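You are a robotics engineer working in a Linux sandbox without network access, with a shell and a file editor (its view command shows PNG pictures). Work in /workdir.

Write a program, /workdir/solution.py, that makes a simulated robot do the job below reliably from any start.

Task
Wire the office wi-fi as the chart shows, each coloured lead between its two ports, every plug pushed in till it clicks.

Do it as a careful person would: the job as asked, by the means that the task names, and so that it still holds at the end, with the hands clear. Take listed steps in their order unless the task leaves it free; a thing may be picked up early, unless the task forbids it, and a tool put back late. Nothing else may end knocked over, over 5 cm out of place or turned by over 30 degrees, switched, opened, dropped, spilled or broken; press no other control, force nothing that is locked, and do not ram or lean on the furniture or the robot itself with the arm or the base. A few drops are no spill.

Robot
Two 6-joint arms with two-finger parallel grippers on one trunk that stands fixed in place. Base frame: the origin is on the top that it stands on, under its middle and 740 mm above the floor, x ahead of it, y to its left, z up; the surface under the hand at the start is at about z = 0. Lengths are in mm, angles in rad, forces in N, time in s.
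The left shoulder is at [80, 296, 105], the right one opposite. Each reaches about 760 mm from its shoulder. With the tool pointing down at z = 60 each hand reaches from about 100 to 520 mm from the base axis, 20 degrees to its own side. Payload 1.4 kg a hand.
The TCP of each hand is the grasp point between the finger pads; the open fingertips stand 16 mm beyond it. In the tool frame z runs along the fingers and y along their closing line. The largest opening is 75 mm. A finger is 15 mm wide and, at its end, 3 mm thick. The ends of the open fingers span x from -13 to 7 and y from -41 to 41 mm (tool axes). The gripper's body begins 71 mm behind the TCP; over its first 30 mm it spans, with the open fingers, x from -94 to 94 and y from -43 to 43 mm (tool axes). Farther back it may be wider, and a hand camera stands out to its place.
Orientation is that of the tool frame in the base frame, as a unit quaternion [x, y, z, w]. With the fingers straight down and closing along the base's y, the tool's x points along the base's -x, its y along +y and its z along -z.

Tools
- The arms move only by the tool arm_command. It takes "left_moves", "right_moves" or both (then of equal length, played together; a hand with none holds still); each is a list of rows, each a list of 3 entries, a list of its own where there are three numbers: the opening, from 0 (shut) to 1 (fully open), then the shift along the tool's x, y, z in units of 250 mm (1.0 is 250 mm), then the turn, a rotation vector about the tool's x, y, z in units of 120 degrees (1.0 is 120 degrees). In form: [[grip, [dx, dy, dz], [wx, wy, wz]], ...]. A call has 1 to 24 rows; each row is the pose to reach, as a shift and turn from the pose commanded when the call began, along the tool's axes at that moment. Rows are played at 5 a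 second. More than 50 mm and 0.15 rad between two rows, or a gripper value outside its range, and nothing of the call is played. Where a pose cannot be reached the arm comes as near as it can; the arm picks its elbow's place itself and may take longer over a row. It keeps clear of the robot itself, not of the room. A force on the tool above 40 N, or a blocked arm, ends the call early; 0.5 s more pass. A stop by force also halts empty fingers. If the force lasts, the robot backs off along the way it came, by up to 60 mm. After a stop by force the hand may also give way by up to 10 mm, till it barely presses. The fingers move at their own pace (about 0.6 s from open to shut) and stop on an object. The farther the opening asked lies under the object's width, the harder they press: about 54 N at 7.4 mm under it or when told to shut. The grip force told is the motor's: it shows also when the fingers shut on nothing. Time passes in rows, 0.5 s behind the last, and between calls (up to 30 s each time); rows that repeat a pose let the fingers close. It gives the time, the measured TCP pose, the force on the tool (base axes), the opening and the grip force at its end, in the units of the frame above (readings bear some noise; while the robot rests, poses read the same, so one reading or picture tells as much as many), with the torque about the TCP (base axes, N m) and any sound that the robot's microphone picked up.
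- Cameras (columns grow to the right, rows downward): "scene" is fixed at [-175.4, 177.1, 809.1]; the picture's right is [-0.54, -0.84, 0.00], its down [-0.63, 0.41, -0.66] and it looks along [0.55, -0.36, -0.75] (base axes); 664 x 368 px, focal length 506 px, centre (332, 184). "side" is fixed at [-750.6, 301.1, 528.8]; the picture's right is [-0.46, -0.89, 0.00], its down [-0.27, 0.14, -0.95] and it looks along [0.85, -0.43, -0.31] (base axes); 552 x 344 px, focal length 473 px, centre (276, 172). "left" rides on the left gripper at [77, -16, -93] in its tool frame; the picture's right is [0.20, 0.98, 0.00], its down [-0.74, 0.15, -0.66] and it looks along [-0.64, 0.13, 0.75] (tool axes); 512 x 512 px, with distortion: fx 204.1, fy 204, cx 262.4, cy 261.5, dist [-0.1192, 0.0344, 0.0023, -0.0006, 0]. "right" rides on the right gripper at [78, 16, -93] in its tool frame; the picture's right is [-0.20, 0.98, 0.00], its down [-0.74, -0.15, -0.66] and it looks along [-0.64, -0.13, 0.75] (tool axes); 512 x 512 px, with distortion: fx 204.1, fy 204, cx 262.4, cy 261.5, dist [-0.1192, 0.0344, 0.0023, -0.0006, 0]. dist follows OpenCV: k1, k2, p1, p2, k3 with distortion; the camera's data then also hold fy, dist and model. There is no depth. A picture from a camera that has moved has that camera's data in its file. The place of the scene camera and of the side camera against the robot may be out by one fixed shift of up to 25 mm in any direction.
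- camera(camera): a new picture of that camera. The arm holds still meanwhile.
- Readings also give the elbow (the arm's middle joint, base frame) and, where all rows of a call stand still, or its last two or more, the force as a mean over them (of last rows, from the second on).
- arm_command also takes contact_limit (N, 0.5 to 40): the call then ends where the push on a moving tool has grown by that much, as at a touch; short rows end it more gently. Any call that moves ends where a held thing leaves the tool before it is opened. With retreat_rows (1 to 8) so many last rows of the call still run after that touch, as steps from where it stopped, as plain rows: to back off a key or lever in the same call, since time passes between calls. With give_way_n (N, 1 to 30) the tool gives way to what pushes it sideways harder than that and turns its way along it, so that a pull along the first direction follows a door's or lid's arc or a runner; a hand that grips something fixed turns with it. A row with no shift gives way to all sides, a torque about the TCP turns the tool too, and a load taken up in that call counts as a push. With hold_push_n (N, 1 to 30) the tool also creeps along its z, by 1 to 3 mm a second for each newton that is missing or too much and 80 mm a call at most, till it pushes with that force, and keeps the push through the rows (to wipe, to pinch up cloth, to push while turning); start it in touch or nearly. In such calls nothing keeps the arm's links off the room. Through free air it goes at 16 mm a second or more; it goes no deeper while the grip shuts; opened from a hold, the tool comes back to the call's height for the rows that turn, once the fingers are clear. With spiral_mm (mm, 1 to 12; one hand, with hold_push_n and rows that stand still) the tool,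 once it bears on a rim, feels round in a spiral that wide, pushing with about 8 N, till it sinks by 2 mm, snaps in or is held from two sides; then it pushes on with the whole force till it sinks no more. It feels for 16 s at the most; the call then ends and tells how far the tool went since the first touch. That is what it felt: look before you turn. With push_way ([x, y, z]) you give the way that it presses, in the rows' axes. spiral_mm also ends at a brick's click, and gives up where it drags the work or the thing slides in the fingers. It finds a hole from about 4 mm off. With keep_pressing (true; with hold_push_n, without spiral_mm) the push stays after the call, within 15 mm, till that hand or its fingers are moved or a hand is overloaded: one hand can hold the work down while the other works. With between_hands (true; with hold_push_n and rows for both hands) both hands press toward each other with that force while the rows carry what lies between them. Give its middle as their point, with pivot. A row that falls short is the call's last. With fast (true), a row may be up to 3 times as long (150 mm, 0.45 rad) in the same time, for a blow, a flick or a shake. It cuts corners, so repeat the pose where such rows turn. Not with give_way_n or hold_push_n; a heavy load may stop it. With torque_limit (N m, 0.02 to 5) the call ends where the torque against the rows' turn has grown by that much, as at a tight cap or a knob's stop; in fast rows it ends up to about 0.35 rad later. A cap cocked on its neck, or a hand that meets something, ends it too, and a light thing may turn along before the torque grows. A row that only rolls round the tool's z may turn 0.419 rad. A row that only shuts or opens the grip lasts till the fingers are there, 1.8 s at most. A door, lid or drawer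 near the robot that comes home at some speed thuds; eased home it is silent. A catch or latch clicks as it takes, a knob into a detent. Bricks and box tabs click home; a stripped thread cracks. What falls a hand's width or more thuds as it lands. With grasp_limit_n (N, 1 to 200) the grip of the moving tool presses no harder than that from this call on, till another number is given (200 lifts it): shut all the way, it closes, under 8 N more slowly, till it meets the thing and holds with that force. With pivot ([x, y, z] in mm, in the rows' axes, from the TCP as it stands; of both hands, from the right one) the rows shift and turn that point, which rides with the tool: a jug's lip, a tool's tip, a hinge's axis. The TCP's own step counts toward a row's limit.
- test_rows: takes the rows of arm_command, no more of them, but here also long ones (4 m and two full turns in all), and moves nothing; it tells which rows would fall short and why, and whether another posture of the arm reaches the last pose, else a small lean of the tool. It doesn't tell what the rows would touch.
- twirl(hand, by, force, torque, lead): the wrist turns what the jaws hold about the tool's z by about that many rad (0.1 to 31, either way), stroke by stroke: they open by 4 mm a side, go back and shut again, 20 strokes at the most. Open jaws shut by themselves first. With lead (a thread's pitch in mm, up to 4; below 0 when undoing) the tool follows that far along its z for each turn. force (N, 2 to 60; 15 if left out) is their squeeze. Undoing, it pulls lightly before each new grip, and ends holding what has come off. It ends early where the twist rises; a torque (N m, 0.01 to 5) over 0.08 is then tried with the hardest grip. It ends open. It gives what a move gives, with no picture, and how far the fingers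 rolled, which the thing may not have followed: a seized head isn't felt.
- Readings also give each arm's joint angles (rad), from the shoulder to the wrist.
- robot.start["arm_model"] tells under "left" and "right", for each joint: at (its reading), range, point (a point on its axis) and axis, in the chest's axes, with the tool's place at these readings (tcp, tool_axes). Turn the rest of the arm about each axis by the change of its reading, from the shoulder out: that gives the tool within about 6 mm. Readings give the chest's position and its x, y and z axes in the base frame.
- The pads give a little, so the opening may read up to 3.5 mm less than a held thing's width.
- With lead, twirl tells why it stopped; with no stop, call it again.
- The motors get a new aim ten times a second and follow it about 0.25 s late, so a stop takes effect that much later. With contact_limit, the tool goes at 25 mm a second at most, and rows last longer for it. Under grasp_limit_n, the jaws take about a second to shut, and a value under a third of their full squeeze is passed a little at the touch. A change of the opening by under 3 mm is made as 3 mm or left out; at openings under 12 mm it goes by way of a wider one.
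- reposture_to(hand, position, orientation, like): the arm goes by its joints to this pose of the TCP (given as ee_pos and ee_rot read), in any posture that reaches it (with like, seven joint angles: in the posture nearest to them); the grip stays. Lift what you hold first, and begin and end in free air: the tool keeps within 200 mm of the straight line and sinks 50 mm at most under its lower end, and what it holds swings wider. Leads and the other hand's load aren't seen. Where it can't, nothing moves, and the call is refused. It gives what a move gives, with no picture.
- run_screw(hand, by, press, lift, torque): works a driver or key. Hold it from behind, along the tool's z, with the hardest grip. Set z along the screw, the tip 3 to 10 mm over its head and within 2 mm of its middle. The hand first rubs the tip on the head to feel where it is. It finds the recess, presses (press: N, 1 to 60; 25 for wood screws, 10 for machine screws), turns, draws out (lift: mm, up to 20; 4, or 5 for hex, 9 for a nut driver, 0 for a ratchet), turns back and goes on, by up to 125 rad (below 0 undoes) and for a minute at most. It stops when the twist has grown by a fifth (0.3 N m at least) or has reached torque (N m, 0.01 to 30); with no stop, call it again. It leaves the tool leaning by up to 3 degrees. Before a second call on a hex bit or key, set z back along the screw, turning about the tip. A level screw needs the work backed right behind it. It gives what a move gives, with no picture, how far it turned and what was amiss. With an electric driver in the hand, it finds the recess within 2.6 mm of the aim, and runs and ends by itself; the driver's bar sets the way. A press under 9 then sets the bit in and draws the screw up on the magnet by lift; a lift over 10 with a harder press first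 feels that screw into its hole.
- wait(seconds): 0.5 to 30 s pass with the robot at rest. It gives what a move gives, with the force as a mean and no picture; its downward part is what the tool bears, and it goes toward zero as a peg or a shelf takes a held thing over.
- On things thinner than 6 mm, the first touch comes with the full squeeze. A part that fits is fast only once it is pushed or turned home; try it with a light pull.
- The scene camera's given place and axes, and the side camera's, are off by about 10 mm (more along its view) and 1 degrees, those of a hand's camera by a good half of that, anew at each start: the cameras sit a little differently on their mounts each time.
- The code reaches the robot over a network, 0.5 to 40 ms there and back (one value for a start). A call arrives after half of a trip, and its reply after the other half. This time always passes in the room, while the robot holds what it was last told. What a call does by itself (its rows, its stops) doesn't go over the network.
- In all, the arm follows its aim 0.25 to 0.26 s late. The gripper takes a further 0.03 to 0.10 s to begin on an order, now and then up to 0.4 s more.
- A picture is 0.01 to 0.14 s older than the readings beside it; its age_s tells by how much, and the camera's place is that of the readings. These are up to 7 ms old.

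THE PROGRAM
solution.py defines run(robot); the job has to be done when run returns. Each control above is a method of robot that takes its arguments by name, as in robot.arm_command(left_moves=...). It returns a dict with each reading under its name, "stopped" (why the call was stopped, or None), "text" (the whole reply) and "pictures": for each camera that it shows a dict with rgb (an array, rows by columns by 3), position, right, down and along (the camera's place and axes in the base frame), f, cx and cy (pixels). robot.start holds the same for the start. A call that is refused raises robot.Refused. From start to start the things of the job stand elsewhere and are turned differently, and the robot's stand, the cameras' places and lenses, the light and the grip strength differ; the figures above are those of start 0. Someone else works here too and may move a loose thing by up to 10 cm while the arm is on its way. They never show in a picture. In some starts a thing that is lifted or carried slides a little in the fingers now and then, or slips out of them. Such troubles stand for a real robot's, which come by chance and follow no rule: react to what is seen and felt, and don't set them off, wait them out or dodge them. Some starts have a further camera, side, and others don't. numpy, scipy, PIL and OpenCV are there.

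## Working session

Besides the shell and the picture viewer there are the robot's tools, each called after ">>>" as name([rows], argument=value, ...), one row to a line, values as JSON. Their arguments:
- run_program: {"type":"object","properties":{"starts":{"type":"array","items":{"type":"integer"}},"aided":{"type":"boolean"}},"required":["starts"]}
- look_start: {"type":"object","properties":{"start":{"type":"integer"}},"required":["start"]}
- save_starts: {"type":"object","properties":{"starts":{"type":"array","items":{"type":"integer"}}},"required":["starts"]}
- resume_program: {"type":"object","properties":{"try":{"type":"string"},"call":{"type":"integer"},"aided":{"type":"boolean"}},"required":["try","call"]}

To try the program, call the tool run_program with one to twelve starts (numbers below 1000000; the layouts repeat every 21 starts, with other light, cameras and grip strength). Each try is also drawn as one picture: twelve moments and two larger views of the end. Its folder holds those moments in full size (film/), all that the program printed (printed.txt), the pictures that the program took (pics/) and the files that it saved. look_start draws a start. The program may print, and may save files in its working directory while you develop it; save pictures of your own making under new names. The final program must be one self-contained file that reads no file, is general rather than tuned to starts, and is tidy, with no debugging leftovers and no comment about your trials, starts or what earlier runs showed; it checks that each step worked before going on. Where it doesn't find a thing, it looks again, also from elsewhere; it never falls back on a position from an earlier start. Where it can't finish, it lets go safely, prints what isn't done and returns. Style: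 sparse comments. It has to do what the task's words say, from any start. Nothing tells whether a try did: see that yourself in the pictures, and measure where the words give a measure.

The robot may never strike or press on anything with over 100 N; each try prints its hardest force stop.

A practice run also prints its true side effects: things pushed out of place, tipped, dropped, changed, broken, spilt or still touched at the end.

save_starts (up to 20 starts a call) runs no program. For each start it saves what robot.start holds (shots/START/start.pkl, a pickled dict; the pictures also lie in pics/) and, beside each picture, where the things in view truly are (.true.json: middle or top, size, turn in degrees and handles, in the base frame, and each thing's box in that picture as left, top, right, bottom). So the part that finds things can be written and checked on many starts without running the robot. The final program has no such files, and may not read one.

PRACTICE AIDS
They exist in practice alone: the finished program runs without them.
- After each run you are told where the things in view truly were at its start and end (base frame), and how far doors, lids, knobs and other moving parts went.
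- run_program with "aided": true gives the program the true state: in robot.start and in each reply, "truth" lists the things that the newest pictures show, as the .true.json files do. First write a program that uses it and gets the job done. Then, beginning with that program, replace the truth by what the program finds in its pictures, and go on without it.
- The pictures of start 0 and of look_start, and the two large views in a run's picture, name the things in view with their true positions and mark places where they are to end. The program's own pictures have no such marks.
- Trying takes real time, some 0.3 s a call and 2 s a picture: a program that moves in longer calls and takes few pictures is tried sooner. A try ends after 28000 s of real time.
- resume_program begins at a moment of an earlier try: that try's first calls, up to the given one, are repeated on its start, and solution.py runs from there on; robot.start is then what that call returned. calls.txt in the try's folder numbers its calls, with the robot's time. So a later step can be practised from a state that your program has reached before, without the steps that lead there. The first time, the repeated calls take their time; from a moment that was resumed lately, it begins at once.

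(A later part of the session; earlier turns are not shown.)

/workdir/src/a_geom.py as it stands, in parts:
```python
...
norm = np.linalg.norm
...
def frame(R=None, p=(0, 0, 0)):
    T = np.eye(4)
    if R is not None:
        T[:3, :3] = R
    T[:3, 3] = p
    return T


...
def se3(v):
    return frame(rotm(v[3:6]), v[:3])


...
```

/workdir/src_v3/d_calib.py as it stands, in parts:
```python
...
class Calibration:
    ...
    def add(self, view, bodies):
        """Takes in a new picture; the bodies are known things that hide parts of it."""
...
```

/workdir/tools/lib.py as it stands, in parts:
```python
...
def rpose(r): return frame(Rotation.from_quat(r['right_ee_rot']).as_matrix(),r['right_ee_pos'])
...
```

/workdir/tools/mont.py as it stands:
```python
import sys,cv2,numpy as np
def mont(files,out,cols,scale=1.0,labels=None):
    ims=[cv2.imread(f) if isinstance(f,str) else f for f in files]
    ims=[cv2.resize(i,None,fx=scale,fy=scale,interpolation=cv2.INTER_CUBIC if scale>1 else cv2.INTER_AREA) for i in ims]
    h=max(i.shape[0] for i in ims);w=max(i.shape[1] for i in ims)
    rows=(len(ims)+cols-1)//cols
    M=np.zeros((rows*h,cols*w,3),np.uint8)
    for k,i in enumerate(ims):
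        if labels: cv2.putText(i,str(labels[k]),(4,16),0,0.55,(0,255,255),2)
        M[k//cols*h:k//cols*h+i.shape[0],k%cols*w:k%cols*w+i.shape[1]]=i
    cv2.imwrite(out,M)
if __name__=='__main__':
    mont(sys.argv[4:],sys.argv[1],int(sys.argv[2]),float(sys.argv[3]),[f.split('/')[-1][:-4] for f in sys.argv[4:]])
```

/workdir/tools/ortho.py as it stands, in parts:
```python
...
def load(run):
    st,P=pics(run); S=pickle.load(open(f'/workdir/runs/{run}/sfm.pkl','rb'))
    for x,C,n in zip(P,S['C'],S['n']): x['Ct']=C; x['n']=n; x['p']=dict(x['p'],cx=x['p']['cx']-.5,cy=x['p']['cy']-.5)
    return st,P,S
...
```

```bash
cd /workdir/tools; cat nt.sh aims.py; ./nt.sh 017_start45 90 135 200
```

```text
#!/bin/bash
awk -F'[][]' -v a=$2 -v b=$3 '$2>=a && $2<=b' /workdir/runs/$1/notes.txt | grep -vE "^\[[0-9]+\] +arm [0-9]+ t [0-9.]+ w [0-9.]+ *$" | sed -E "s/ +/ /g; s/array//g; s/'(station|turn|lean|opening|aside|direct|pose|tilt)': //g" | cut -c1-${4:-170}
from lib import *
# aims.py RUN a b : commanded vs read pose per call
LOG,cal,V=loadrun(sys.argv[1]); a,b=int(sys.argv[2]),int(sys.argv[3])
import glob,json
B=se3(cal.theta)@cal.base
aim=None
for i,(n,kw,r) in enumerate(LOG):
    if n=='camera': continue
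    if n=='reposture_to': aim=frame(Rotation.from_quat(kw['orientation']).as_matrix(),kw['position'])
    elif aim is not None and 'right_moves' in kw:
        g,d,w=kw['right_moves'][-1]; aim=aim@se3(np.r_[np.array(d)*250,np.array(w)*np.radians(120)])
    if a<=i+1<=b:
        P=rpose(r); q=np.array(r['right_joint angles'])[cal.chain.used]
        s=''
        if aim is not None:
            qa=cal.chain.ik(aim,q); s=f"miss {B[:3,:3]@(P[:3,3]-aim[:3,3])} dq {np.round((q-qa)*1000) if qa is not None else None}"
        print(i+1,n[:3],len(kw.get('right_moves',[])),numbers_of(B@P),'F',B[:3,:3]@r['right_force'],'w',r['right_width'],s)
[91] view 30 marks 2 tool [-179.4 -218.36 74.19 95.3 0.44 -0.36] res [-0.33 0.15 -0.02]
[91] found red near [-157.79 -231.39] [([-157.38, -231.46, 6.71, -20.16]), ([-224.63, -84.41, 5.04, -20.61])]
[91] travel [-152.87 -148.01 75. 140.76 10. -0. ] routes 2 wanted 10 spare 12.1
[93] view 31 marks 3 tool [-152.06 -149.34 73.38 140.53 9.7 -0.25] res [-0.01 0.38 0.02]
[93] confirm 0.03 [-157.81 -231.5 5.64] [-22.83 1. -5.21]
[93] confirm 0.26 [-225.42 -84.17 4.25] [-4.35 -8.71 -0.6 ]
[93] confirm 0.3 [-270.08 -107.16 6. ] [-153.18 -0.01 0.26]
[93] option [-157.81 -231.5 5.64] -23 router 12 V IN 0.76 cord 7 (False, (np.float64(-41.0), -15, 180, 0), 22, 0)
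[93] option [-225.42 -84.17 4.25] -4 router 12 V IN 0.63 cord 0 (False, (0, 0, 0, 0), 18, 0)
[93] travel [-198.51 -213.25 50.32 154.17 -15. 0. ] routes 1 wanted 10 spare 8.6
[95] view 32 marks 1 tool [-198.46 -214.02 51.92 154.19 -14.37 0.16] res [-0.64 0.71 0.28]
[99] gripped [-43.45 0.97 14.55 177. -14.92 0. ] asked [-44.59 1.03 12.22 177. -15. 0. ] width 3.1
[100] view 33 marks 1 tool [-197.45 -214.02 20.26 154.2 -14.79 0.04] res [-0.64 0.52 -0.01]
[101] spot [ -82.81 -141.5 ] yaw 7 swing -82 rests 7 cost 0.34
[101] travel [-126.03 -145.95 35.65 -175.85 -14.92 0. ] routes 1 wanted 0.5 spare 10.8
[105] travel [-323.07 -22.8 95. 93.74 10. -0. ] routes 1 wanted 10 spare 4.6
[106] OFF [-1.03 -5.02 -6.2 0. -0. -0. ]
[107] view 34 marks 4 tool [-318.44 -22.53 101.97 93.9 10.18 -0.23] res [-0.19 0.13 0.35]
[107] standing out red 1 0.03
[107] INSPECT power unit 12 V OUT 1 True
[107] travel [-208.75 -2.16 120. 106.27 20. -0. ] routes 1 wanted 10 spare 8.1
[109] view 35 marks 5 tool [-207.06 -2.52 123.85 106.17 19.98 -0.39] res [-0.05 0.16 -0.07]
[109] standing out yellow -1 0.01
[109] INSPECT fibre modem LAN -1 True
[109] travel [-32.66 5.15 120. 90.93 20. 0. ] routes 1 wanted 10 spare 20.2
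[111] view 36 marks 11 tool [-29.02 3.88 123.59 90.6 19.94 -0.2 ] res [ 0.59 -0.09 0.12]
[111] standing out yellow 1 0.07
[111] INSPECT router WAN 1 True
[111] STEP red
[111] travel [-105.33 -127.33 75. 88.74 0. 0. ] routes 1 wanted 10 spare 14.2
[113] view 37 marks 5 tool [-102.21 -128.16 79.84 88.6 -0.05 0.39] res [0.09 0.17 0.17]
[113] found red near [ -82.81 -141.5 ] [([-105.18, -212.01, 7.66, -12.18])]
[113] travel [ -63.4 -139.55 75. 113.89 10. 0. ] routes 1 wanted 10 spare 14.2
[115] view 38 marks 7 tool [ -61.33 -142.44 80.57 113.91 9.34 -0.4 ] res [-0.4 0.34 0.1 ]
[115] travel [-118.24 -160.99 75. 83.87 10. 0. ] routes 2 wanted 10 spare 3.2
[117] view 39 marks 5 tool [-114.16 -164.01 77.43 83.74 10.06 -0.12] res [-0.34 0.15 0.16]
[117] confirm 0.02 [-105.68 -211.56 5.85] [-12.22 1.84 4.11]
[117] option [-105.68 -211.56 5.85] -12 router 12 V IN 0.74 cord 7 (False, (np.float64(-41.0), 0, 180, 0), 22, 0)
[117] travel [-144.88 -202.25 49.1 164.78 0. 0. ] routes 5 wanted 7.2 spare 1.0
[118] OFF [ 2.74 0.05 -7.1 0.01 -0. 0. ]
[119] view 40 marks 3 tool [-141.04 -204.48 55.84 164.66 -0.21 -0.4 ] res [-0.64 0.29 0.18]
[120] SETBACK the fingers met something on their way down
[122] STEP red
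[122] travel [ -45.63 -169.78 75. 114.07 0. 0. ] routes 1 wanted 3.7 spare 0.2
[124] view 41 marks 5 tool [ -42.89 -174.98 79.43 114.74 -0.56 -0.41] res [-0.1 0.4 0.2]
[124] found red near [-105.68 -211.56] [([-105.76, -211.01, 5.03, -10.85])]
[124] travel [-119.08 -160.05 75. 84.07 10. 0. ] routes 2 wanted 10 spare 2.3
[126] view 42 marks 5 tool [-115.06 -163.65 77.32 83.99 9.9 -0.25] res [0.37 0.07 0.18]
[126] confirm 0.02 [-105.89 -211.56 6.52] [-11.56 2.97 5.46]
[126] option [-105.89 -211.56 6.52] -12 router 12 V IN 0.78 cord 7 (False, (np.float64(-57.0), 0, 180, 0), 22, 0)
[126] travel [-160.58 -198.31 49.1 162.44 0. 0. ] routes 5 wanted 7.4 spare 2.0
[128] view 43 marks 2 tool [-157.41 -200.3 54.56 162.18 -0.23 -0.54] res [-0.29 0.26 0.24]
[129] SETBACK the fingers met something on their way down
[131] STEP red
[131] travel [ -45.99 -169.66 75. 114.22 0. -0. ] routes 1 wanted 5.1 spare 2.6
[133] view 44 marks 5 tool [ -43.92 -174.84 79.57 114.66 -0.3 -0.15] res [-0.13 0.28 0.22]
[133] found red near [-105.89 -211.56] [([-106.15, -210.87, 4.23, -10.57])]
[133] travel [-119.73 -159.97 75. 84.29 10. 0. ] routes 2 wanted 10 spare 2.0
[135] view 45 marks 5 tool [-116.46 -165.19 77.23 84.28 9.82 -0.15] res [-0.31 0.25 0.33]
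[135] confirm 0.03 [-105.98 -211.53 6.35] [-11.28 4.15 4.91]
[135] option [-105.98 -211.53 6.35] -11 router 12 V IN 0.81 cord 7 (False, (np.float64(-73.0), 0, 180, 0), 22, 0)
[135] travel [-176. -193.8 49.1 162.72 0. 0. ] routes 5 wanted 10 spare 6.1
```

```bash
cd /workdir/tools; python aims.py 017_start45 85 135 | cut -c1-220; grep -n "reach\|stop\|repos\|rep " ../runs/017_start45/notes.txt | grep -v "^\S* *view" | head -20 | cut -c1-260
```

```text
85 arm 5 [-181.64 -206.54   19.43  160.69  -12.53   -3.19] F [0.41 0.11 1.51] w 27.9 miss [-0.46  0.21  3.49] dq [-0. -8. -9. 14.  2.  5.]
86 arm 1 [-181.64 -206.68   19.43  160.69  -12.53   -3.19] F [-0.02 -0.58  0.99] w 27.9 miss [ 0.84 -0.11  6.95] dq [ -4. -20. -13.  29.   2.   1.]
87 rep 0 [-181.57 -206.47   19.54  160.69  -12.53   -3.19] F [-0.07  0.07  0.1 ] w 27.9 miss [0.07 0.21 0.1 ] dq [-1.  2. -2.  1.  0. -2.]
88 arm 2 [-181.57 -206.47   19.54  160.69  -12.53   -3.19] F [ 0.    0.14 -0.2 ] w 27.9 miss [0.07 0.21 0.1 ] dq [-1.  2. -2.  1.  0. -2.]
89 arm 4 [-178.24 -208.42   55.05  160.56  -13.29   -3.28] F [-0.33  0.52 -1.  ] w 27.9 miss [ 0.25 -0.34 -1.32] dq [-3.  7.  1. -2. -3. -1.]
90 arm 18 [-178.45 -202.29   72.26   97.85    4.84   -1.21] F [ 1.43 -0.13 -1.58] w 59.8 miss [0.61 2.36 0.44] dq [-5.  2. -2. -3.  7.  2.]
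92 arm 13 [-149.52 -131.15   75.3   142.69   11.73   -4.66] F [0.   0.56 0.21] w 59.8 miss [-0.46 -0.4  -0.97] dq [ 7. -0.  3. -6.  4.  7.]
94 arm 5 [-201.99 -198.58   48.21  157.26  -11.77   -2.62] F [ 1.1  -1.45  1.29] w 21.8 miss [-0.73 -0.9   1.38] dq [  1. -12.   2.  -1.  -5.  -2.]
96 arm 5 [-201.37 -198.66   16.71  157.19  -12.26   -2.53] F [-0.77  0.64  0.3 ] w 21.8 miss [-0.78 -0.86  2.35] dq [ 2. -8. -3.  8. -5. -2.]
97 arm 1 [-201.3  -198.59   16.71  157.19  -12.26   -2.53] F [ 0.42 -0.29  0.  ] w 21.8 miss [ 0.19 -1.7   4.63] dq [  2. -17.  -3.  19.  -5.  -2.]
98 arm 1 [-201.3  -198.59   16.71  157.19  -12.26   -2.53] F [-0.15 -0.57  0.39] w 21.8 miss [ 1.13 -2.48  6.32] dq [  2. -25.  -2.  24.  -5.  -2.]
99 arm 2 [-201.16 -198.31   16.82  157.11  -12.28   -2.7 ] F [0.92 0.47 0.52] w 3.1 miss [ 1.27 -2.2   6.43] dq [  2. -25.  -2.  26.  -3.   0.]
101 arm 2 [-200.94 -197.96   16.63  156.97  -12.31   -2.87] F [ 0.19 -0.8   0.99] w 4.1 miss [ 1.49 -1.84  6.24] dq [  2. -23.  -2.  24.   0.   3.]
102 arm 8 [-124.67 -133.18   43.68 -173.17  -15.65   -3.51] F [-1.81  2.01 -0.29] w 4.1 miss [ 1.06 -2.71  6.1 ] dq [  1. -20.  -9.  30.  -3.   1.]
103 arm 2 [-124.69 -132.02   30.2  -173.17  -15.65   -3.51] F [-0.64 -0.07  0.49] w 4.1 miss [ 1.62 -2.14  7.15] dq [ -1. -26.  -8.  34.  -1.  -3.]
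104 arm 2 [-124.26 -132.03   30.21 -173.28  -15.64   -3.52] F [-0.51 -0.63  0.18] w 15.0 miss [ 2.05 -2.15  7.16] dq [ -3. -26.  -8.  34.  -1.  -3.]
105 arm 3 [-123.53 -133.54   59.3  -173.19  -15.83   -3.33] F [ 0.02 -0.67 -2.01] w 15.0 miss [ 2.95 -3.51  4.69] dq [ -5. -21.  -3.  27.  -1.  -3.]
106 arm 15 [-317.87   -4.9   105.81   95.81   14.85   -0.82] F [ 1.12 -2.67 -1.73] w 59.8 miss [ 4.99 -0.08  6.31] dq [-10. -10. -10.  20.   3. -10.]
108 arm 4 [-201.94   15.18  130.7   107.48   24.11   -3.39] F [-1.68  2.68  1.43] w 59.8 miss [ 2.18 -0.13  4.42] dq [ -3.  -1. -16.  17.   4.  -3.]
110 arm 5 [-16.75  17.12 129.88  92.19  23.47  -3.91] F [-0.22 -0.63 -0.31] w 59.8 miss [ 3.47 -1.16  3.62] dq [ -9.  -1. -15.  15.  -0.  -6.]
112 arm 5 [ -93.53 -113.78   79.04   91.1     3.83   -2.01] F [0.46 3.09 0.76] w 59.8 miss [ 3.37 -0.57  5.21] dq [-18.  -6. -16.  22.  -6. -16.]
114 arm 4 [ -50.2  -127.86   82.47  115.86   11.44   -4.72] F [0.07 0.62 0.91] w 59.8 miss [ 2.7  -1.88  6.14] dq [ -7.  -3. -21.  30.   9.  -6.]
116 arm 9 [-106.73 -148.26   78.86   85.8    14.16   -2.1 ] F [ 0.02 -0.39 -1.81] w 59.8 miss [ 3.36 -1.77  3.22] dq [-16. -12.  -5.  15.  -2. -14.]
118 arm 17 [-142.1  -186.5    56.12  167.2     0.73   -4.65] F [-0.38 -0.38  1.99] w 21.8 miss [ 2.63 -1.18  7.05] dq [ -6. -22. -16.  33.   4.  -4.]
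120 arm 5 [-142.52 -186.06   23.81  167.36    0.73   -4.65] F [1.18 0.44 2.02] w 21.8 miss [ 1.63 -0.73  6.92] dq [ -0. -24. -13.  33.   6.  -5.]
121 arm 2 [-142.31 -186.14   23.91  167.36    0.73   -4.65] F [-0.23 -0.64  0.59] w 21.8 miss [ 1.84 -0.8   7.02] dq [ -2. -26. -13.  33.   6.  -5.]
122 arm 4 [-138.51 -191.28   63.68  167.38   -0.01   -4.01] F [-0.97 -0.38 -1.62] w 21.8 miss [ 2.41 -3.1   4.02] dq [ -7. -17.  -7.  25.  -5.  -8.]
123 arm 9 [ -31.38 -161.58   79.62  117.1     1.04   -4.34] F [ 1.28  0.27 -0.48] w 59.8 miss [ 2.5  -4.04  4.75] dq [ -7. -16.  -6.  24.  10. -16.]
125 arm 9 [-108.55 -147.67   78.65   86.     14.     -2.19] F [ 0.93 -2.15 -3.03] w 59.8 miss [ 2.65 -2.16  3.09] dq [-14. -10.  -5.  17.  -2. -14.]
127 arm 17 [-159.7  -182.28   54.66  164.73    1.02   -4.68] F [-0.16 -0.16  1.2 ] w 21.8 miss [ 2.26 -1.2   5.83] dq [  0. -21. -10.  25.   9.   2.]
129 arm 5 [-158.59 -182.72   22.86  164.73    1.02   -4.68] F [-0.3  -0.02  1.2 ] w 21.8 miss [ 2.49 -1.52  6.14] dq [ -0. -28.  -7.  30.   9.   2.]
130 arm 2 [-158.52 -182.79   22.86  164.83    1.05   -4.53] F [-1.07 -0.21  0.48] w 21.8 miss [ 2.56 -1.59  6.14] dq [ -0. -28.  -7.  30.   9.   2.]
131 arm 4 [-155.97 -186.35   62.14  165.01    0.36   -4.26] F [ 0.3   0.72 -0.78] w 21.8 miss [ 2.06 -2.72  2.68] dq [ -0. -14.  -1.  19.   0.  -3.]
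132 arm 9 [ -32.3  -161.22   79.82  117.1     1.24   -4.06] F [-0.44 -1.4  -0.53] w 59.8 miss [ 2.33 -3.87  4.94] dq [-11. -16.  -8.  26.   3. -17.]
134 arm 9 [-109.14 -149.35   78.41   86.37   13.89   -2.2 ] F [ 2.19 -2.6  -2.42] w 59.8 miss [ 2.72 -4.12  2.82] dq [-11. -16.  -2.  21.  -1. -11.]
2:[2]         rep 0 t 2.1 w 75.1
115:[66]         arm 18 t 120.3 w 12.9 heard: snap stopped in row 9 (right hand): the arm was blocked; the commanded pose is now the measured one
116:[67]         rep 0 t 121.0 w 12.9
155:[86]         arm 1 t 147.1 w 27.9 right hand out of reach, approached as far as the arm can: row 1 (row 1: the arm would meet the robot's body; short by 4.0 mm and 0.0 rad)
156:[87]         rep 0 t 147.9 w 27.9
157:[87] SETBACK the arm was stopped
657:[334] SETBACK the cord lies out of reach
668:[340] SETBACK the cord lies out of reach
679:[346] SETBACK the cord lies out of reach
690:[352] SETBACK the cord lies out of reach
701:[358] SETBACK the cord lies out of reach
883:[441] SETBACK the cord lies out of reach
894:[447] SETBACK the cord lies out of reach
905:[453] SETBACK the cord lies out of reach
916:[459] SETBACK the cord lies out of reach
927:[465] SETBACK the cord lies out of reach
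1066:[528] SETBACK the cord lies out of reach
1077:[534] SETBACK the cord lies out of reach
1088:[540] SETBACK the cord lies out of reach
1099:[546] SETBACK the cord lies out of reach
```

```bash
cd /workdir/tools; cat ../src/y_probe.py; cat > miss.py <<'EOF'
from lib import *
import glob,os
allm=[]
for d in sorted(glob.glob('/workdir/runs/'+sys.argv[1])):
    LOG,cal=pickle.load(open(d+'/log.pkl','rb'))[:2]
    aim=None; m=[]
    for i,(n,kw,r) in enumerate(LOG):
        if n=='camera':
            if aim is not None: m.append(rpose(LOG[i-1][2])[:3,3]-aim[:3,3])
            continue
        if n=='reposture_to': aim=frame(Rotation.from_quat(kw['orientation']).as_matrix(),kw['position'])
        elif aim is not None and 'right_moves' in kw:
            g,dd,w=kw['right_moves'][-1]; aim=aim@se3(np.r_[np.array(dd)*250,np.array(w)*np.radians(120)])
    m=np.array(m); n=norm(m,axis=1)
    print(os.path.basename(d),len(m),'mean',m.mean(0),'pct50/90/99',np.percentile(n,[50,90,99]))
EOF
python miss.py '017*'; grep -h "would meet" ../runs/01*/notes.txt | sed -E 's/.*(row [0-9]+:.*)/\1/' | sort | uniq -c | sort -rn | head -8; grep -l "would meet" ../runs/01*/notes.txt
```

```text
import pickle
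def run(robot):
    arm = Arm(robot); out = []
    c = arm.chain.points[0][:2]
    for az in (25, 60):
        for z in (18, 52, 85):
            for lean in (-15, 0, 20, 33):
                for swing in (-110, -80, -50, -20, 20, 50, 80, 110):
                    if az == 60 and (z == 85 or swing > 0): continue
                    rs = np.arange(250, 69, -12)
                    Ts = [tool_pose((*(c + r * np.array([np.cos(np.radians(az)), np.sin(np.radians(az))])), z), az + swing, lean) for r in rs]
                    steps = [log6(inv(arm.aim) @ T) for T in Ts]
                    rows = [[0.4, (d[:3] / 250).tolist(), (d[3:] / np.radians(120)).tolist()] for d in steps]
                    try: t = robot.test_rows(right_moves=rows)['text']
                    except robot.Refused as e: t = 'REFUSED ' + str(e)
                    out.append((az, z, lean, swing, rs, Ts, t))
    pickle.dump((out, arm.chain.__dict__), open('probe.pkl', 'wb'))
017_start42 211 mean [-0.27  0.18  0.46] pct50/90/99 [1.38 2.69 5.17]
017_start45 189 mean [ 0.04 -2.42  4.64] pct50/90/99 [6.15 7.55 9.3 ]
017_start46 74 mean [-0.26  0.03  0.2 ] pct50/90/99 [1.53 2.66 3.57]
017_start48 91 mean [-0.1  -0.06  0.55] pct50/90/99 [1.93 3.85 4.17]
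017_start49 73 mean [ 0.02 -0.02 -0.06] pct50/90/99 [1.81 3.03 3.82]
017_start50 119 mean [-0.27  0.18  0.24] pct50/90/99 [2.03 3.58 7.49]
017_start51 60 mean [-0.07 -0.04  0.13] pct50/90/99 [1.8  2.99 4.04]
017_start52 76 mean [-0.2  -0.16  0.24] pct50/90/99 [1.8  3.63 6.79]
017_start53 73 mean [-0.31  0.07  0.1 ] pct50/90/99 [1.51 2.93 5.12]
017_start54 86 mean [-0.26  0.01  0.35] pct50/90/99 [1.52 2.71 3.68]
017_start58 76 mean [-0.05 -0.29 -0.2 ] pct50/90/99 [2.26 3.76 5.38]
017_start59 134 mean [-0.08 -0.04 -0.07] pct50/90/99 [1.73 3.42 4.36]
      2 row 8: the arm would meet the robot's body; short by 4.0 mm and 0.0 rad) stopped in row 8 (right hand): the arm was blocked (arm near the robot's body); the commanded pose is now the measured one
      2 row 10: the arm would meet the robot's body; short by 11.0 mm and 0.122 rad)
      1 row 9: the arm would meet the robot's body; short by 4.0 mm and 0.035 rad)
      1 row 9: the arm would meet the robot's body; short by 4.0 mm and 0.0 rad)
      1 row 6: the arm would meet the robot's body; short by 8.0 mm and 0.0 rad)
      1 row 6: the arm would meet the robot's body; short by 14.0 mm and 0.14 rad)
      1 row 5: the arm would meet the robot's body; short by 18.0 mm and 0.07 rad)
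      1 row 3: the arm would meet the robot's body; short by 3.0 mm and 0.0 rad)
../runs/011_start2/notes.txt
../runs/013_start0/notes.txt
../runs/015_start32/notes.txt
../runs/017_start42/notes.txt
../runs/017_start45/notes.txt
../runs/017_start59/notes.txt
```

```bash
cd /workdir/tools; ls ../runs/*/probe.pkl; python - <<'EOF'
import pickle,glob
import numpy as np
out,ch=pickle.load(open(sorted(glob.glob('../runs/*/probe.pkl'))[-1],'rb'))
seen=set()
for az,z,lean,swing,rs,Ts,t in out[:200]:
    k=t[:20]+str(len(t)//200)
    if k not in seen: seen.add(k); print(az,z,lean,swing,repr(t[:600])); print()
import re
for az,z,lean,swing,rs,Ts,t in out:
    if z==18:
        m=re.findall(r'rows? (\d+)[^;]*?body',t)
        print(az,z,lean,swing,[rs[int(i)-1] for i in m][:1],end=' | ')
EOF
grep -h "would meet" ../runs/017_start{42,59}/notes.txt | cut -c1-200
```

```text
../runs/012_start2/probe.pkl
25 18 -15 -110 "right hand would fall short: row 11, 12, 13, 14, 15, 16 (row 11: the arm would meet the robot's body; short by 4.0 mm and 0.0 rad; no clear posture reaches the last pose from here)"

25 18 -15 -50 "right hand would fall short: row 16 (row 16: the arm would meet the robot's body; short by 13.0 mm and 0.0 rad; no clear posture reaches the last pose from here; it does with the tool turned by [-0.087, 0.244, 0.052] rad about the base axes)"

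25 18 -15 -110 [np.int64(130)] | 25 18 -15 -80 [np.int64(118)] | 25 18 -15 -50 [np.int64(70)] | 25 18 -15 -20 [np.int64(94)] | 25 18 -15 20 [np.int64(130)] | 25 18 -15 50 [np.int64(106)] | 25 18 -15 80 [np.int64(118)] | 25 18 -15 110 [np.int64(166)] | 25 18 0 -110 [np.int64(130)] | 25 18 0 -80 [np.int64(118)] | 25 18 0 -50 [np.int64(94)] | 25 18 0 -20 [np.int64(118)] | 25 18 0 20 [np.int64(154)] | 25 18 0 50 [np.int64(106)] | 25 18 0 80 [np.int64(118)] | 25 18 0 110 [np.int64(130)] | 25 18 20 -110 [np.int64(130)] | 25 18 20 -80 [np.int64(118)] | 25 18 20 -50 [np.int64(118)] | 25 18 20 -20 [np.int64(142)] | 25 18 20 20 [np.int64(190)] | 25 18 20 50 [np.int64(118)] | 25 18 20 80 [np.int64(118)] | 25 18 20 110 [np.int64(130)] | 25 18 33 -110 [] | 25 18 33 -80 [np.int64(118)] | 25 18 33 -50 [np.int64(118)] | 25 18 33 -20 [np.int64(202)] | 25 18 33 20 [np.int64(190)] | 25 18 33 50 [np.int64(118)] | 25 18 33 80 [np.int64(118)] | 25 18 33 110 [] | 60 18 -15 -110 [np.int64(142)] | 60 18 -15 -80 [np.int64(118)] | 60 18 -15 -50 [np.int64(70)] | 60 18 -15 -20 [np.int64(94)] | 60 18 0 -110 [np.int64(142)] | 60 18 0 -80 [np.int64(130)] | 60 18 0 -50 [np.int64(94)] | 60 18 0 -20 [np.int64(118)] | 60 18 20 -110 [np.int64(142)] | 60 18 20 -80 [np.int64(154)] | 60 18 20 -50 [np.int64(118)] | 60 18 20 -20 [np.int64(142)] | 60 18 33 -110 [] | 60 18 33 -80 [np.int64(154)] | 60 18 33 -50 [np.int64(130)] | 60 18 33 -20 [np.int64(226)] | [38]         arm 8 t 62.8 w 14.3 right hand out of reach, approached as far as the arm can: row 8 (row 8: the arm would meet the robot's body; short by 4.0 mm and 0.0 rad) stopped in row 8 (right hand
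[46]         arm 8 t 73.1 w 14.0 right hand out of reach, approached as far as the arm can: row 8 (row 8: the arm would meet the robot's body; short by 4.0 mm and 0.0 rad) stopped in row 8 (right hand
[54]         arm 9 t 83.8 w 14.3 right hand out of reach, approached as far as the arm can: row 9 (row 9: the arm would meet the robot's body; short by 4.0 mm and 0.0 rad)
[62]         arm 6 t 93.8 w 13.8 right hand out of reach, approached as far as the arm can: row 5 (row 5: the arm would meet the robot's body; short by 18.0 mm and 0.07 rad)
[70]         arm 10 t 103.9 w 14.0 right hand out of reach, approached as far as the arm can: row 10 (row 10: the arm would meet the robot's body; short by 4.0 mm and 0.0 rad)
[86]         arm 24 t 130.0 w 14.0 right hand out of reach, approached as far as the arm can: row 24 (row 24: the arm would meet the robot's body; short by 11.0 mm and 0.175 rad)
[72]         arm 17 t 111.0 w 21.6 right hand out of reach, approached as far as the arm can: row 14 (row 14: the arm would meet the robot's body; short by 8.0 mm and 0.14 rad)
[80]         arm 24 t 124.9 w 21.6 right hand out of reach, approached as far as the arm can: row 23 (row 23: the arm would meet the robot's body; short by 10.0 mm and 0.0 rad)
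[88]         arm 8 t 135.8 w 21.6 right hand out of reach, approached as far as the arm can: row 6 (row 6: the arm would meet the robot's body; short by 14.0 mm and 0.14 rad)
[96]         arm 23 t 150.4 w 21.6 right hand out of reach, approached as far as the arm can: row 22 (row 22: the arm would meet the robot's body; short by 10.0 mm and 0.0 rad)
[104]         arm 20 t 163.8 w 13.8 right hand out of reach, approached as far as the arm can: row 19 (row 19: the arm would meet the robot's body; short by 7.0 mm and 0.175 rad)
[342]         arm 22 t 496.9 w 21.9 right hand out of reach, approached as far as the arm can: row 9 (row 9: the arm would meet the robot's body; short by 4.0 mm and 0.035 rad)
[350]         arm 23 t 506.4 w 21.9 right hand out of reach, approached as far as the arm can: row 10 (row 10: the arm would meet the robot's body; short by 10.0 mm and 0.105 rad)
[358]         arm 23 t 516.0 w 21.9 right hand out of reach, approached as far as the arm can: row 10 (row 10: the arm would meet the robot's body; short by 11.0 mm and 0.122 rad)
[366]         arm 23 t 525.4 w 21.9 right hand out of reach, approached as far as the arm can: row 10 (row 10: the arm would meet the robot's body; short by 11.0 mm and 0.122 rad)
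[374]         arm 23 t 535.1 w 21.9 right hand out of reach, approached as far as the arm can: row 10 (row 10: the arm would meet the robot's body; short by 9.0 mm and 0.105 rad)
```

```bash
cd /workdir/tools; python - <<'EOF'
import pickle,glob,re,collections
out,ch=pickle.load(open(sorted(glob.glob('../runs/*/probe.pkl'))[-1],'rb'))
c=collections.Counter(re.sub(r'-?[\d.]+(, -?[\d.]+)*','N',t) for *_,t in out)
for k,v in c.most_common(12): print(v,k[:300])
EOF
python sm.py '017_start42' | cut -c1-1500; ls ../runs/017_start42 ../runs/017_start42/film
```

```text
110 right hand would fall short: row N (row N: the arm would meet the robot's body; short by N mm and N rad; no clear posture reaches the last pose from here)
10 right hand would fall short: row N (row N: the arm would meet the robot's body; short by N mm and N rad; no clear posture reaches the last pose from here; it does with the tool turned by [N] rad about the base axes)
8 right hand would fall short: row N (row N: joint N at its end (N is at the shoulder); short by N mm and N rad; no clear posture reaches the last pose from here)
017_start42 1066s | R0 OK | Y11 !arm was stopped on its way! | Y14 !arm was stopped on its way! | Y16 !arm was stopped on its way! | Y18 !arm was stopped on its way! | Y20 !arm was stopped on its way! | Y22 !fingers met something on the! | Y25 !arm was stopped on its way! | Y27 lay | Y31 t1 t2 !plug did not go home! lay | Y37 lay | R41 w16 lay | R46 OK | G52 p p p p p p !plug did not go home! lay | G57 w2 lay | G61 lay | G65 OK | B71 lay | B75 OK | B81 OK | G88 lay | G95 lay | G99 OK w3 [fibre modem LAN inf False] [router WAN inf False] | Y116 w16 lay | Y121 w16 lay | Y125 w17 lay | Y129 w17 lay | Y133 lay | Y137 w16 lay | Y141 w7 !no free place for plug! | Y146 FORCE lay | Y151 !plug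 lies out of reach! [fibre modem LAN inf False] [router WAN inf False] [fibre modem LAN inf False] [router WAN inf False] | Y163 lay | Y168 lay | Y172 lay | Y176 lay | Y180 lay | Y184 lay | Y188 lay | Y192 lay | Y196 lay | Y200 lay [fibre modem LAN inf False] [router WAN inf False]
../runs/017_start42:
calls.txt
film
film.png
log.pkl
notes.txt
pics
printed.txt
solution.py

../runs/017_start42/film:
00_0s.png
01_47s.png
02_84s.png
03_123s.png
04_171s.png
05_245s.png
06_387s.png
07_533s.png
08_700s.png
09_821s.png
10_959s.png
11_1066s.png
```

View /workdir/runs/017_start42/film.png

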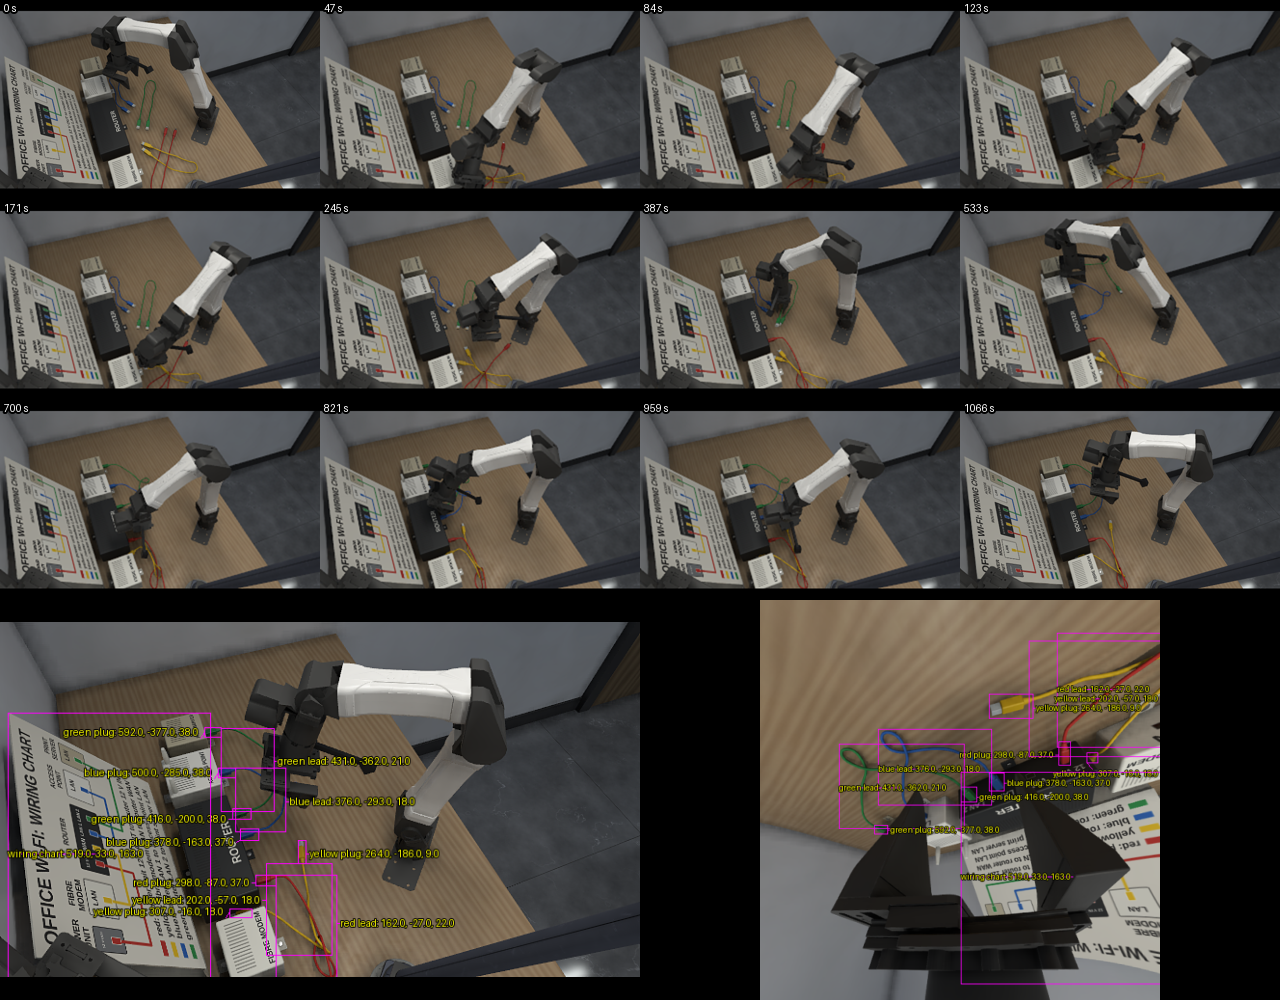

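```bash
cd /workdir/tools; cat vw.py | head -30; python vw.py 017_start42 5,6,10,11,12,27,28,31,37,38,41,42
```

```text
from lib import *
# vw.py RUN i,j,k [crop]
LOG,cal,V=loadrun(sys.argv[1]); ids=[int(a) for a in sys.argv[2].split(',')]
ims=[]
for i in ids:
    im=bright(V[i])
    if len(sys.argv)>3:
        y0,y1,x0,x1,k=map(float,sys.argv[3].split(',')); im=cv2.resize(im[int(y0):int(y1),int(x0):int(x1)],None,fx=k,fy=k,interpolation=cv2.INTER_CUBIC)
    cv2.putText(im,str(i),(5,18),0,0.6,(255,255,255),2); ims.append(im)
n=min(len(ids),max(1,1560//ims[0].shape[1]))
while len(ims)%n: ims.append(ims[0]*0)
cv2.imwrite('/workdir/view/a.png',np.vstack([np.hstack(ims[k:k+n]) for k in range(0,len(ims),n)]))
```

View /workdir/view/a.png

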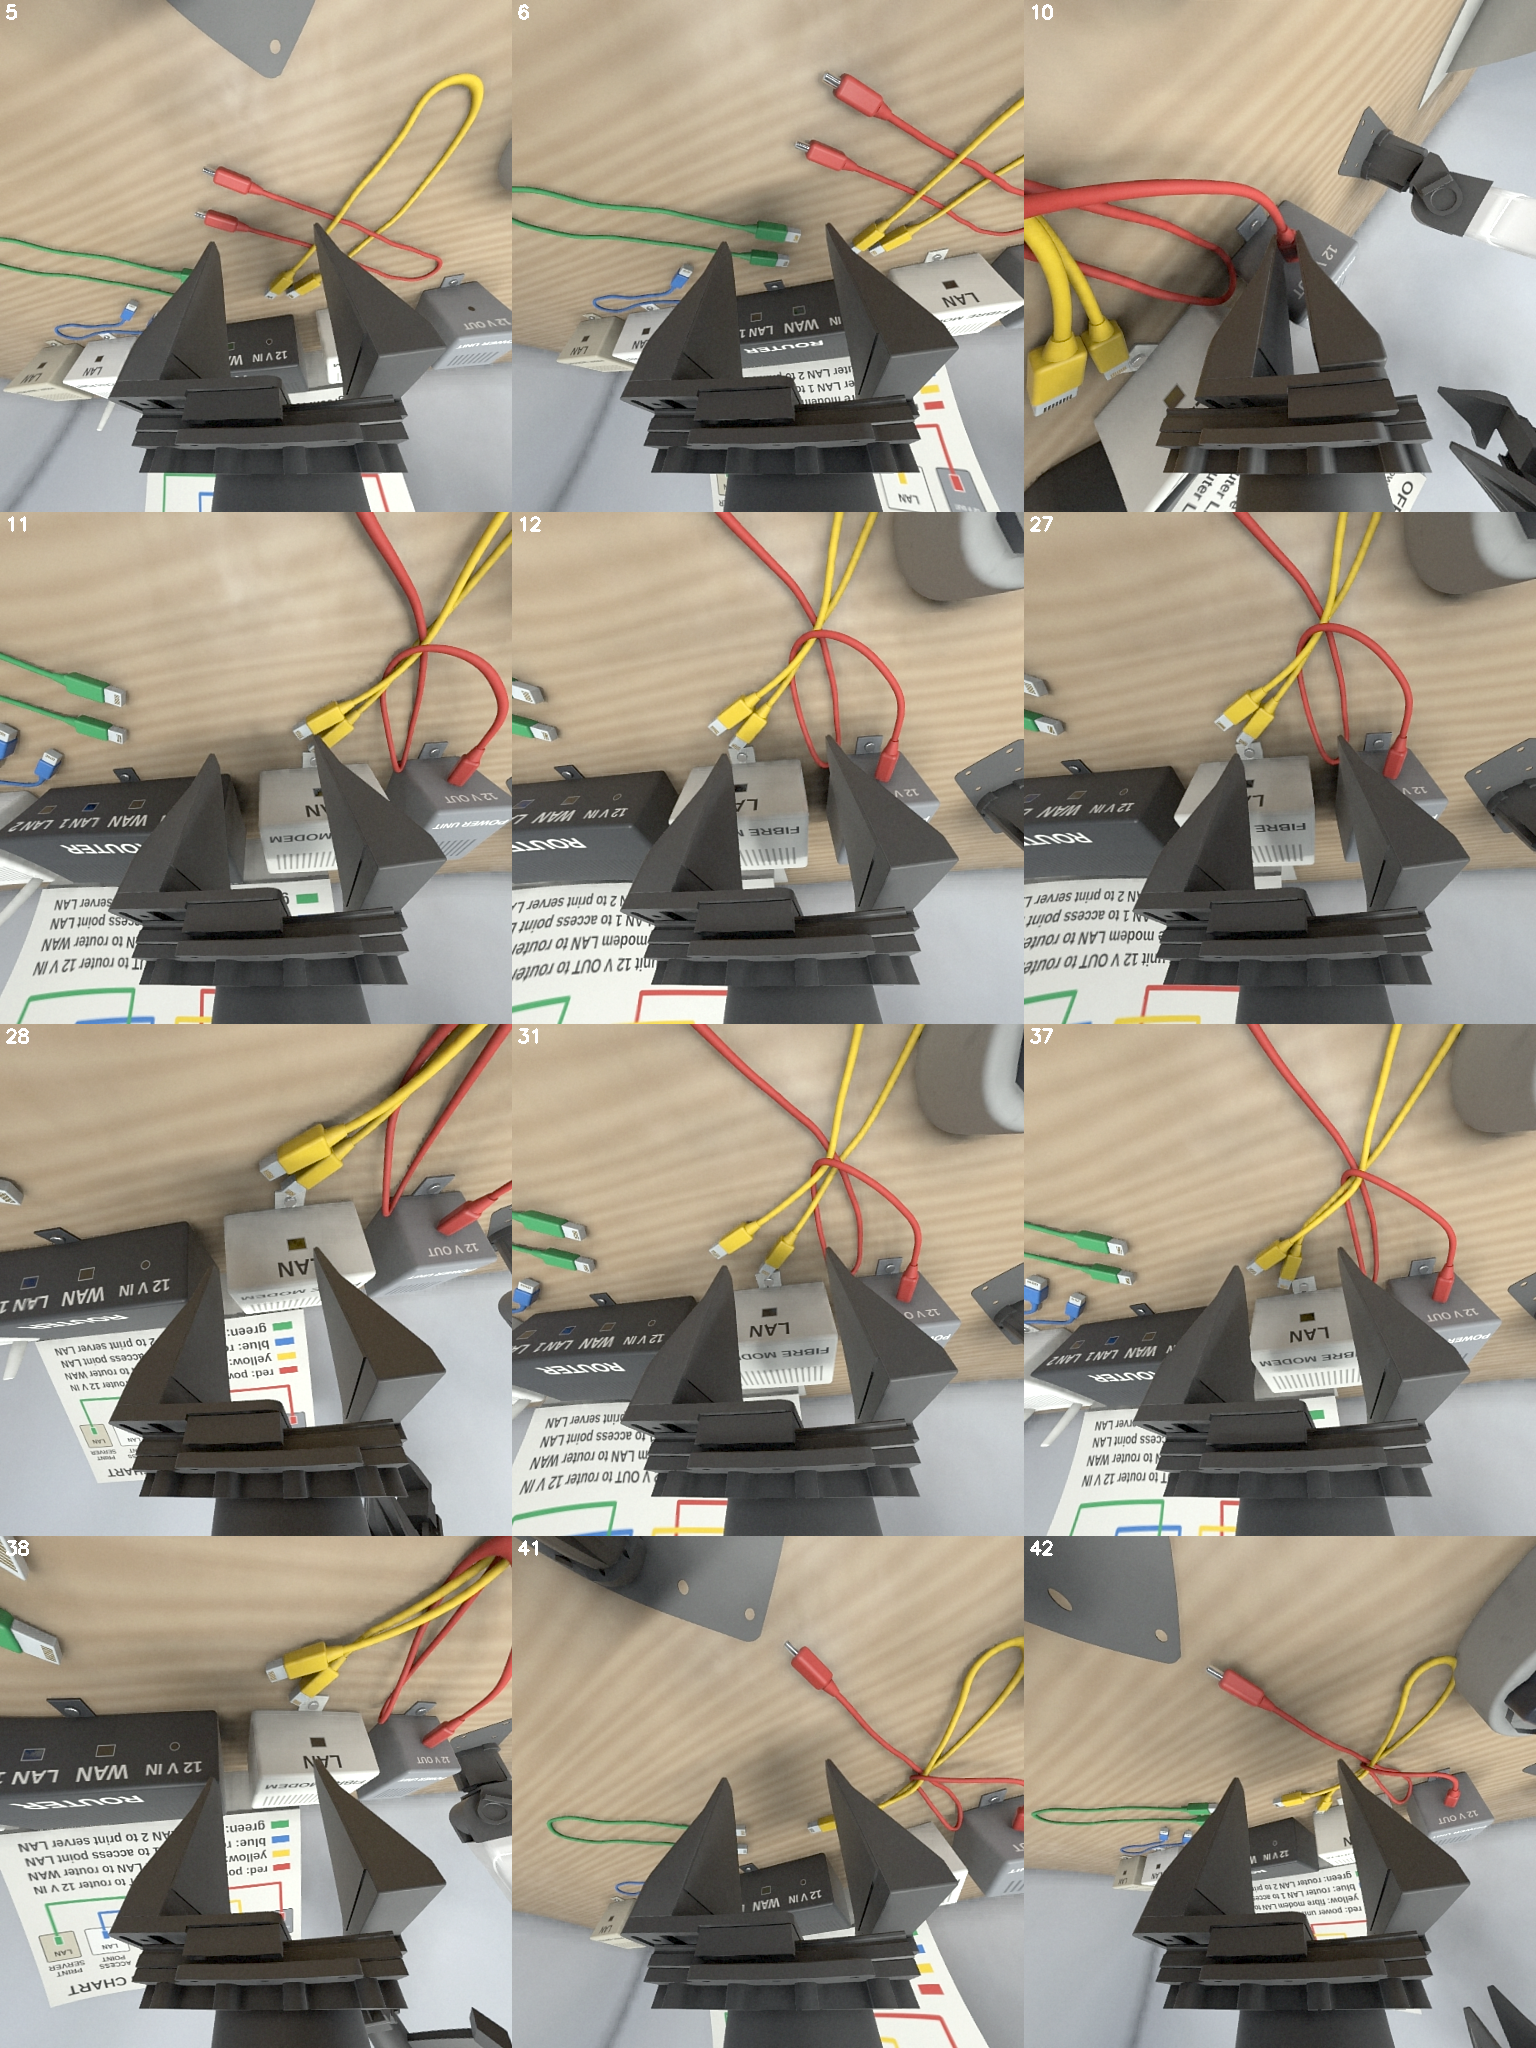

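```bash
cd /workdir/tools; python sm.py '01[345]*' | cut -c1-420; echo; python sm.py '017*' | grep -v "start4[25]" | cut -c1-420
```

```text
013_start0 897s | Y0 OK | R11 !plug did not go home! lay | R16 !plug did not go home! lay | R21 OK | Y27 w3 lay | Y32 POP w2 lay [fibre modem LAN inf True] | Y39 w16 lay | Y43 t1 OK | Y49 w17 lay | R54 lay | R61 lay | R65 lay | R69 OK | G75 OK | B81 lay | B85 OK | B92 lay | B98 t4 p p OK | G105 t5 OK [router WAN inf False] | Y120 !no room for hand at plug! | Y124 w7 lay | Y128 !no room for hand at plug! | Y131 !finge
013_start2 437s | Y0 OK | R11 OK | Y17 OK | R24 lay | R28 OK | G34 lay | G38 t3 OK | B45 t1 OK | B51 t2 OK | G59 lay | G69 OK
014_start0 475s | Y0 OK | Y11 OK | R17 w2 lay | R21 OK | R27 lay | R32 OK | G41 p t1 OK | B47 lay | B51 lay | B56 lay | B60 lay | B64 t3 OK | B71 t1 OK | G78 OK
014_start1 403s | Y0 OK | Y11 OK | R17 !arm was stopped on its way! | R21 OK | R27 OK | G33 OK | B39 lay | B43 t1 OK | B49 t1 OK | G55 lay | G59 t5 OK
014_start3 350s | Y0 OK | Y11 OK | R18 OK | R25 OK | G32 lay | G36 p OK | B42 OK | B48 OK | G55 lay | G60 OK
014_start4 359s | Y0 OK | Y11 OK | R17 OK | R24 lay | R28 OK | G34 lay | G38 OK | B44 OK | B50 t2 OK | G58 t1 OK
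014_start6 542s | Y0 p p t1 OK | Y11 OK | R18 t1 OK | R24 OK | G30 lay | G34 t9 OK | B43 t1 OK | B49 OK | G55 !plug did not go home! lay | G69 w17 t3 OK
014_start7 627s | Y0 OK | Y11 OK | R17 w7 lay | R21 OK | R27 w3 lay | R34 OK | G40 OK | B46 t7 OK | B54 t2 OK | G61 lay | G65 t2 OK [router WAN 3 True] p p p p p p POP !plug did not go home! | Y79 !no room for hand at plug! | Y88 !no room for hand at plug! | Y91 lay | Y95 lay | Y99 lay [router WAN inf False] | Y109 OK
015_start23 470s | Y0 p OK | Y11 OK | R18 OK | R24 lay | R28 lay | R32 OK | G38 lay | G42 OK | B48 OK | B54 t3 OK | G62 lay | G67 t5 OK [print server LAN None True]
015_start26 420s | Y0 OK | Y11 OK | R18 OK | R24 OK | G31 OK | B37 lay | B41 t3 OK | B48 t1 OK | G54 lay | G58 t4 OK [print server LAN None True]
015_start29 499s | Y0 p p p p OK | Y11 OK | R17 OK | R23 lay | R28 OK | G34 t3 p OK | B41 t3 OK | B48 t3 OK | G56 lay | G61 lay | G65 t5 OK
015_start30 858s | Y0 t1 OK | Y11 lay | Y15 OK | R21 t2 OK | R29 !fingers met something on the! | R36 lay | R40 w16 lay | R44 w16 lay | R48 w16 lay | G52 OK | B58 t1 p t2 p t3 p !plug did not go home! lay | B64 OK | B70 t3 OK | G77 lay | G81 w2 lay | G85 t3 OK [router 12 V IN inf False] [print server LAN None True] | R100 w16 lay | R104 w16 lay | R108 w16 lay | R112 w16 lay | R116 w16 lay [router 12 V IN inf False] |
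015_start31 584s | Y0 OK | Y11 OK | R17 t1 OK | R23 OK | G32 OK !a pose is out of reach! | B38 lay | B42 w3 lay | B46 t1 OK | B52 OK | G58 w2 lay | G62 t5 OK [print server LAN inf True] | G77 !no loose plug found! [print server LAN inf False] [print server LAN inf False] | G103 !plug lies out of reach! [print server LAN 0 False] p p p p p p POP !plug did not go home! [print server LAN inf False]
015_start32 402s | Y0 OK | Y11 OK | R17 OK | R23 !arm was stopped! | R28 lay | R32 w15 OK | G38 OK | B44 !no room for hand at plug! | B47 OK | B53 w2 lay | B57 OK | G65 lay | G69 OK [access point LAN 3 True]
015_start33 482s | Y0 lay | Y9 p OK | Y15 OK | R22 lay | R26 OK | R32 OK | G38 lay | G42 OK | B48 t5 OK | B55 t1 OK | G62 lay | G66 t5 OK
015_start34 394s | Y0 p OK | Y11 !fingers met something on the! | Y14 t3 OK | R21 OK | R27 OK | G33 lay | G37 OK | B43 OK | B49 OK | G55 lay | G59 t1 OK [print server LAN None True]
015_start35 597s | Y0 OK | Y11 OK | R18 OK | R24 OK | G30 lay | G34 OK | B40 t3 OK | B47 OK | G53 lay | G58 OK [access point LAN inf True] | B71 !no loose plug found! [access point LAN 1 False] p p p p p p POP !plug did not go home! [access point LAN inf False] [print server LAN None True] | B96 t3 p p p p p p OK [access point LAN inf True]
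015_start36 439s | Y0 OK | Y11 OK | R18 OK | R24 lay | R29 OK | G35 OK | B41 t1 p t3 OK | B48 t3 OK | G56 lay | G60 t3 OK
015_start37 655s | Y0 p OK | Y11 OK | R18 w2 lay | R22 POP FORCE !arm was stopped on its way! [fibre modem LAN inf True] | R30 !plug is not where it was see! | R34 !plug is not where it was see! | R37 lay | R41 OK | R48 t3 OK | G55 OK | B61 OK | B67 OK | G73 OK [fibre modem LAN inf False] | Y86 !fingers met something on the! | Y90 lay | Y94 lay | Y98 lay | Y102 w17 lay [fibre modem LAN inf False] [router LAN 1 3 True
015_start38 499s | Y0 OK | Y11 OK | R17 w2 lay | R21 OK | R27 p p OK | G33 lay | G37 OK | B43 lay | B47 lay | B52 lay | B56 t3 OK | B63 lay | B68 t2 OK | G76 t1 OK [router LAN 2 3 True]

017_start46 366s | R0 t1 OK | Y11 OK | Y18 OK | R24 OK | G31 lay | G35 p p p OK | B42 lay | B46 OK | B52 OK | G59 OK
017_start48 428s | R0 OK | Y11 OK | Y17 OK | R24 lay | R29 OK | G35 lay | G39 p OK | B46 OK | B52 OK | G58 lay | G63 lay | G73 lay | G78 OK
017_start49 339s | R0 lay | R9 OK | Y15 OK | Y21 OK | R28 w2 lay | R32 OK | G38 OK | B44 OK | B50 OK | G56 lay | G60 OK
017_start50 594s | R0 t2 OK | Y12 lay | Y17 lay | Y21 lay | Y25 lay | Y29 p OK | Y35 t4 OK | R43 w2 lay | R48 OK | G54 p OK | B60 OK | B66 OK | G73 lay POP [access point LAN inf True] | G84 OK [router WAN 3 True] [access point LAN inf False] | B103 t4 OK [router WAN 3 True]
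017_start51 306s | R0 OK | Y11 OK | Y17 OK | R23 p p OK | G29 OK | B35 OK | B41 OK | G48 OK
017_start52 390s | R0 OK | Y11 OK | Y17 !plug did not go home! lay | Y22 t2 OK | R29 OK | G36 OK | B42 !plug did not go home! lay | B47 OK | B53 OK | G59 lay | G63 t1 OK
017_start53 368s | R0 OK | Y11 !fingers met something on the! | Y14 OK | Y20 OK | R27 lay | R31 t1 OK | G37 t2 OK | B44 OK | B50 OK | G57 lay | G61 OK
017_start54 472s | R0 OK | Y11 lay | Y15 !fingers met something on the! | Y18 w3 lay | Y22 p OK | Y28 OK | R35 lay | R40 p p OK | G46 lay | G50 p p p OK | B56 p p OK | B62 t1 p p OK | G69 lay | G73 t2 OK
017_start58 372s | R0 OK | Y11 OK | Y17 OK | R24 OK | G33 t2 OK | B40 !no room for hand at plug! | B43 lay | B47 w3 lay | B51 p OK | B57 OK | G64 OK
017_start59 618s | R0 OK | Y11 OK | Y17 OK | R23 !arm was stopped on its way! | R25 !arm was stopped on its way! | R27 !arm was stopped on its way! | R29 !arm was stopped on its way! | R31 !arm was stopped on its way! | G33 lay | G37 lay | G41 lay | G45 lay | G49 lay | B53 lay | B57 OK | B63 lay | B68 OK | G74 lay | G79 lay | G83 OK | G89 lay | G93 OK !arm was stopped on its way! !arm was stopped on its way! !arm was
```

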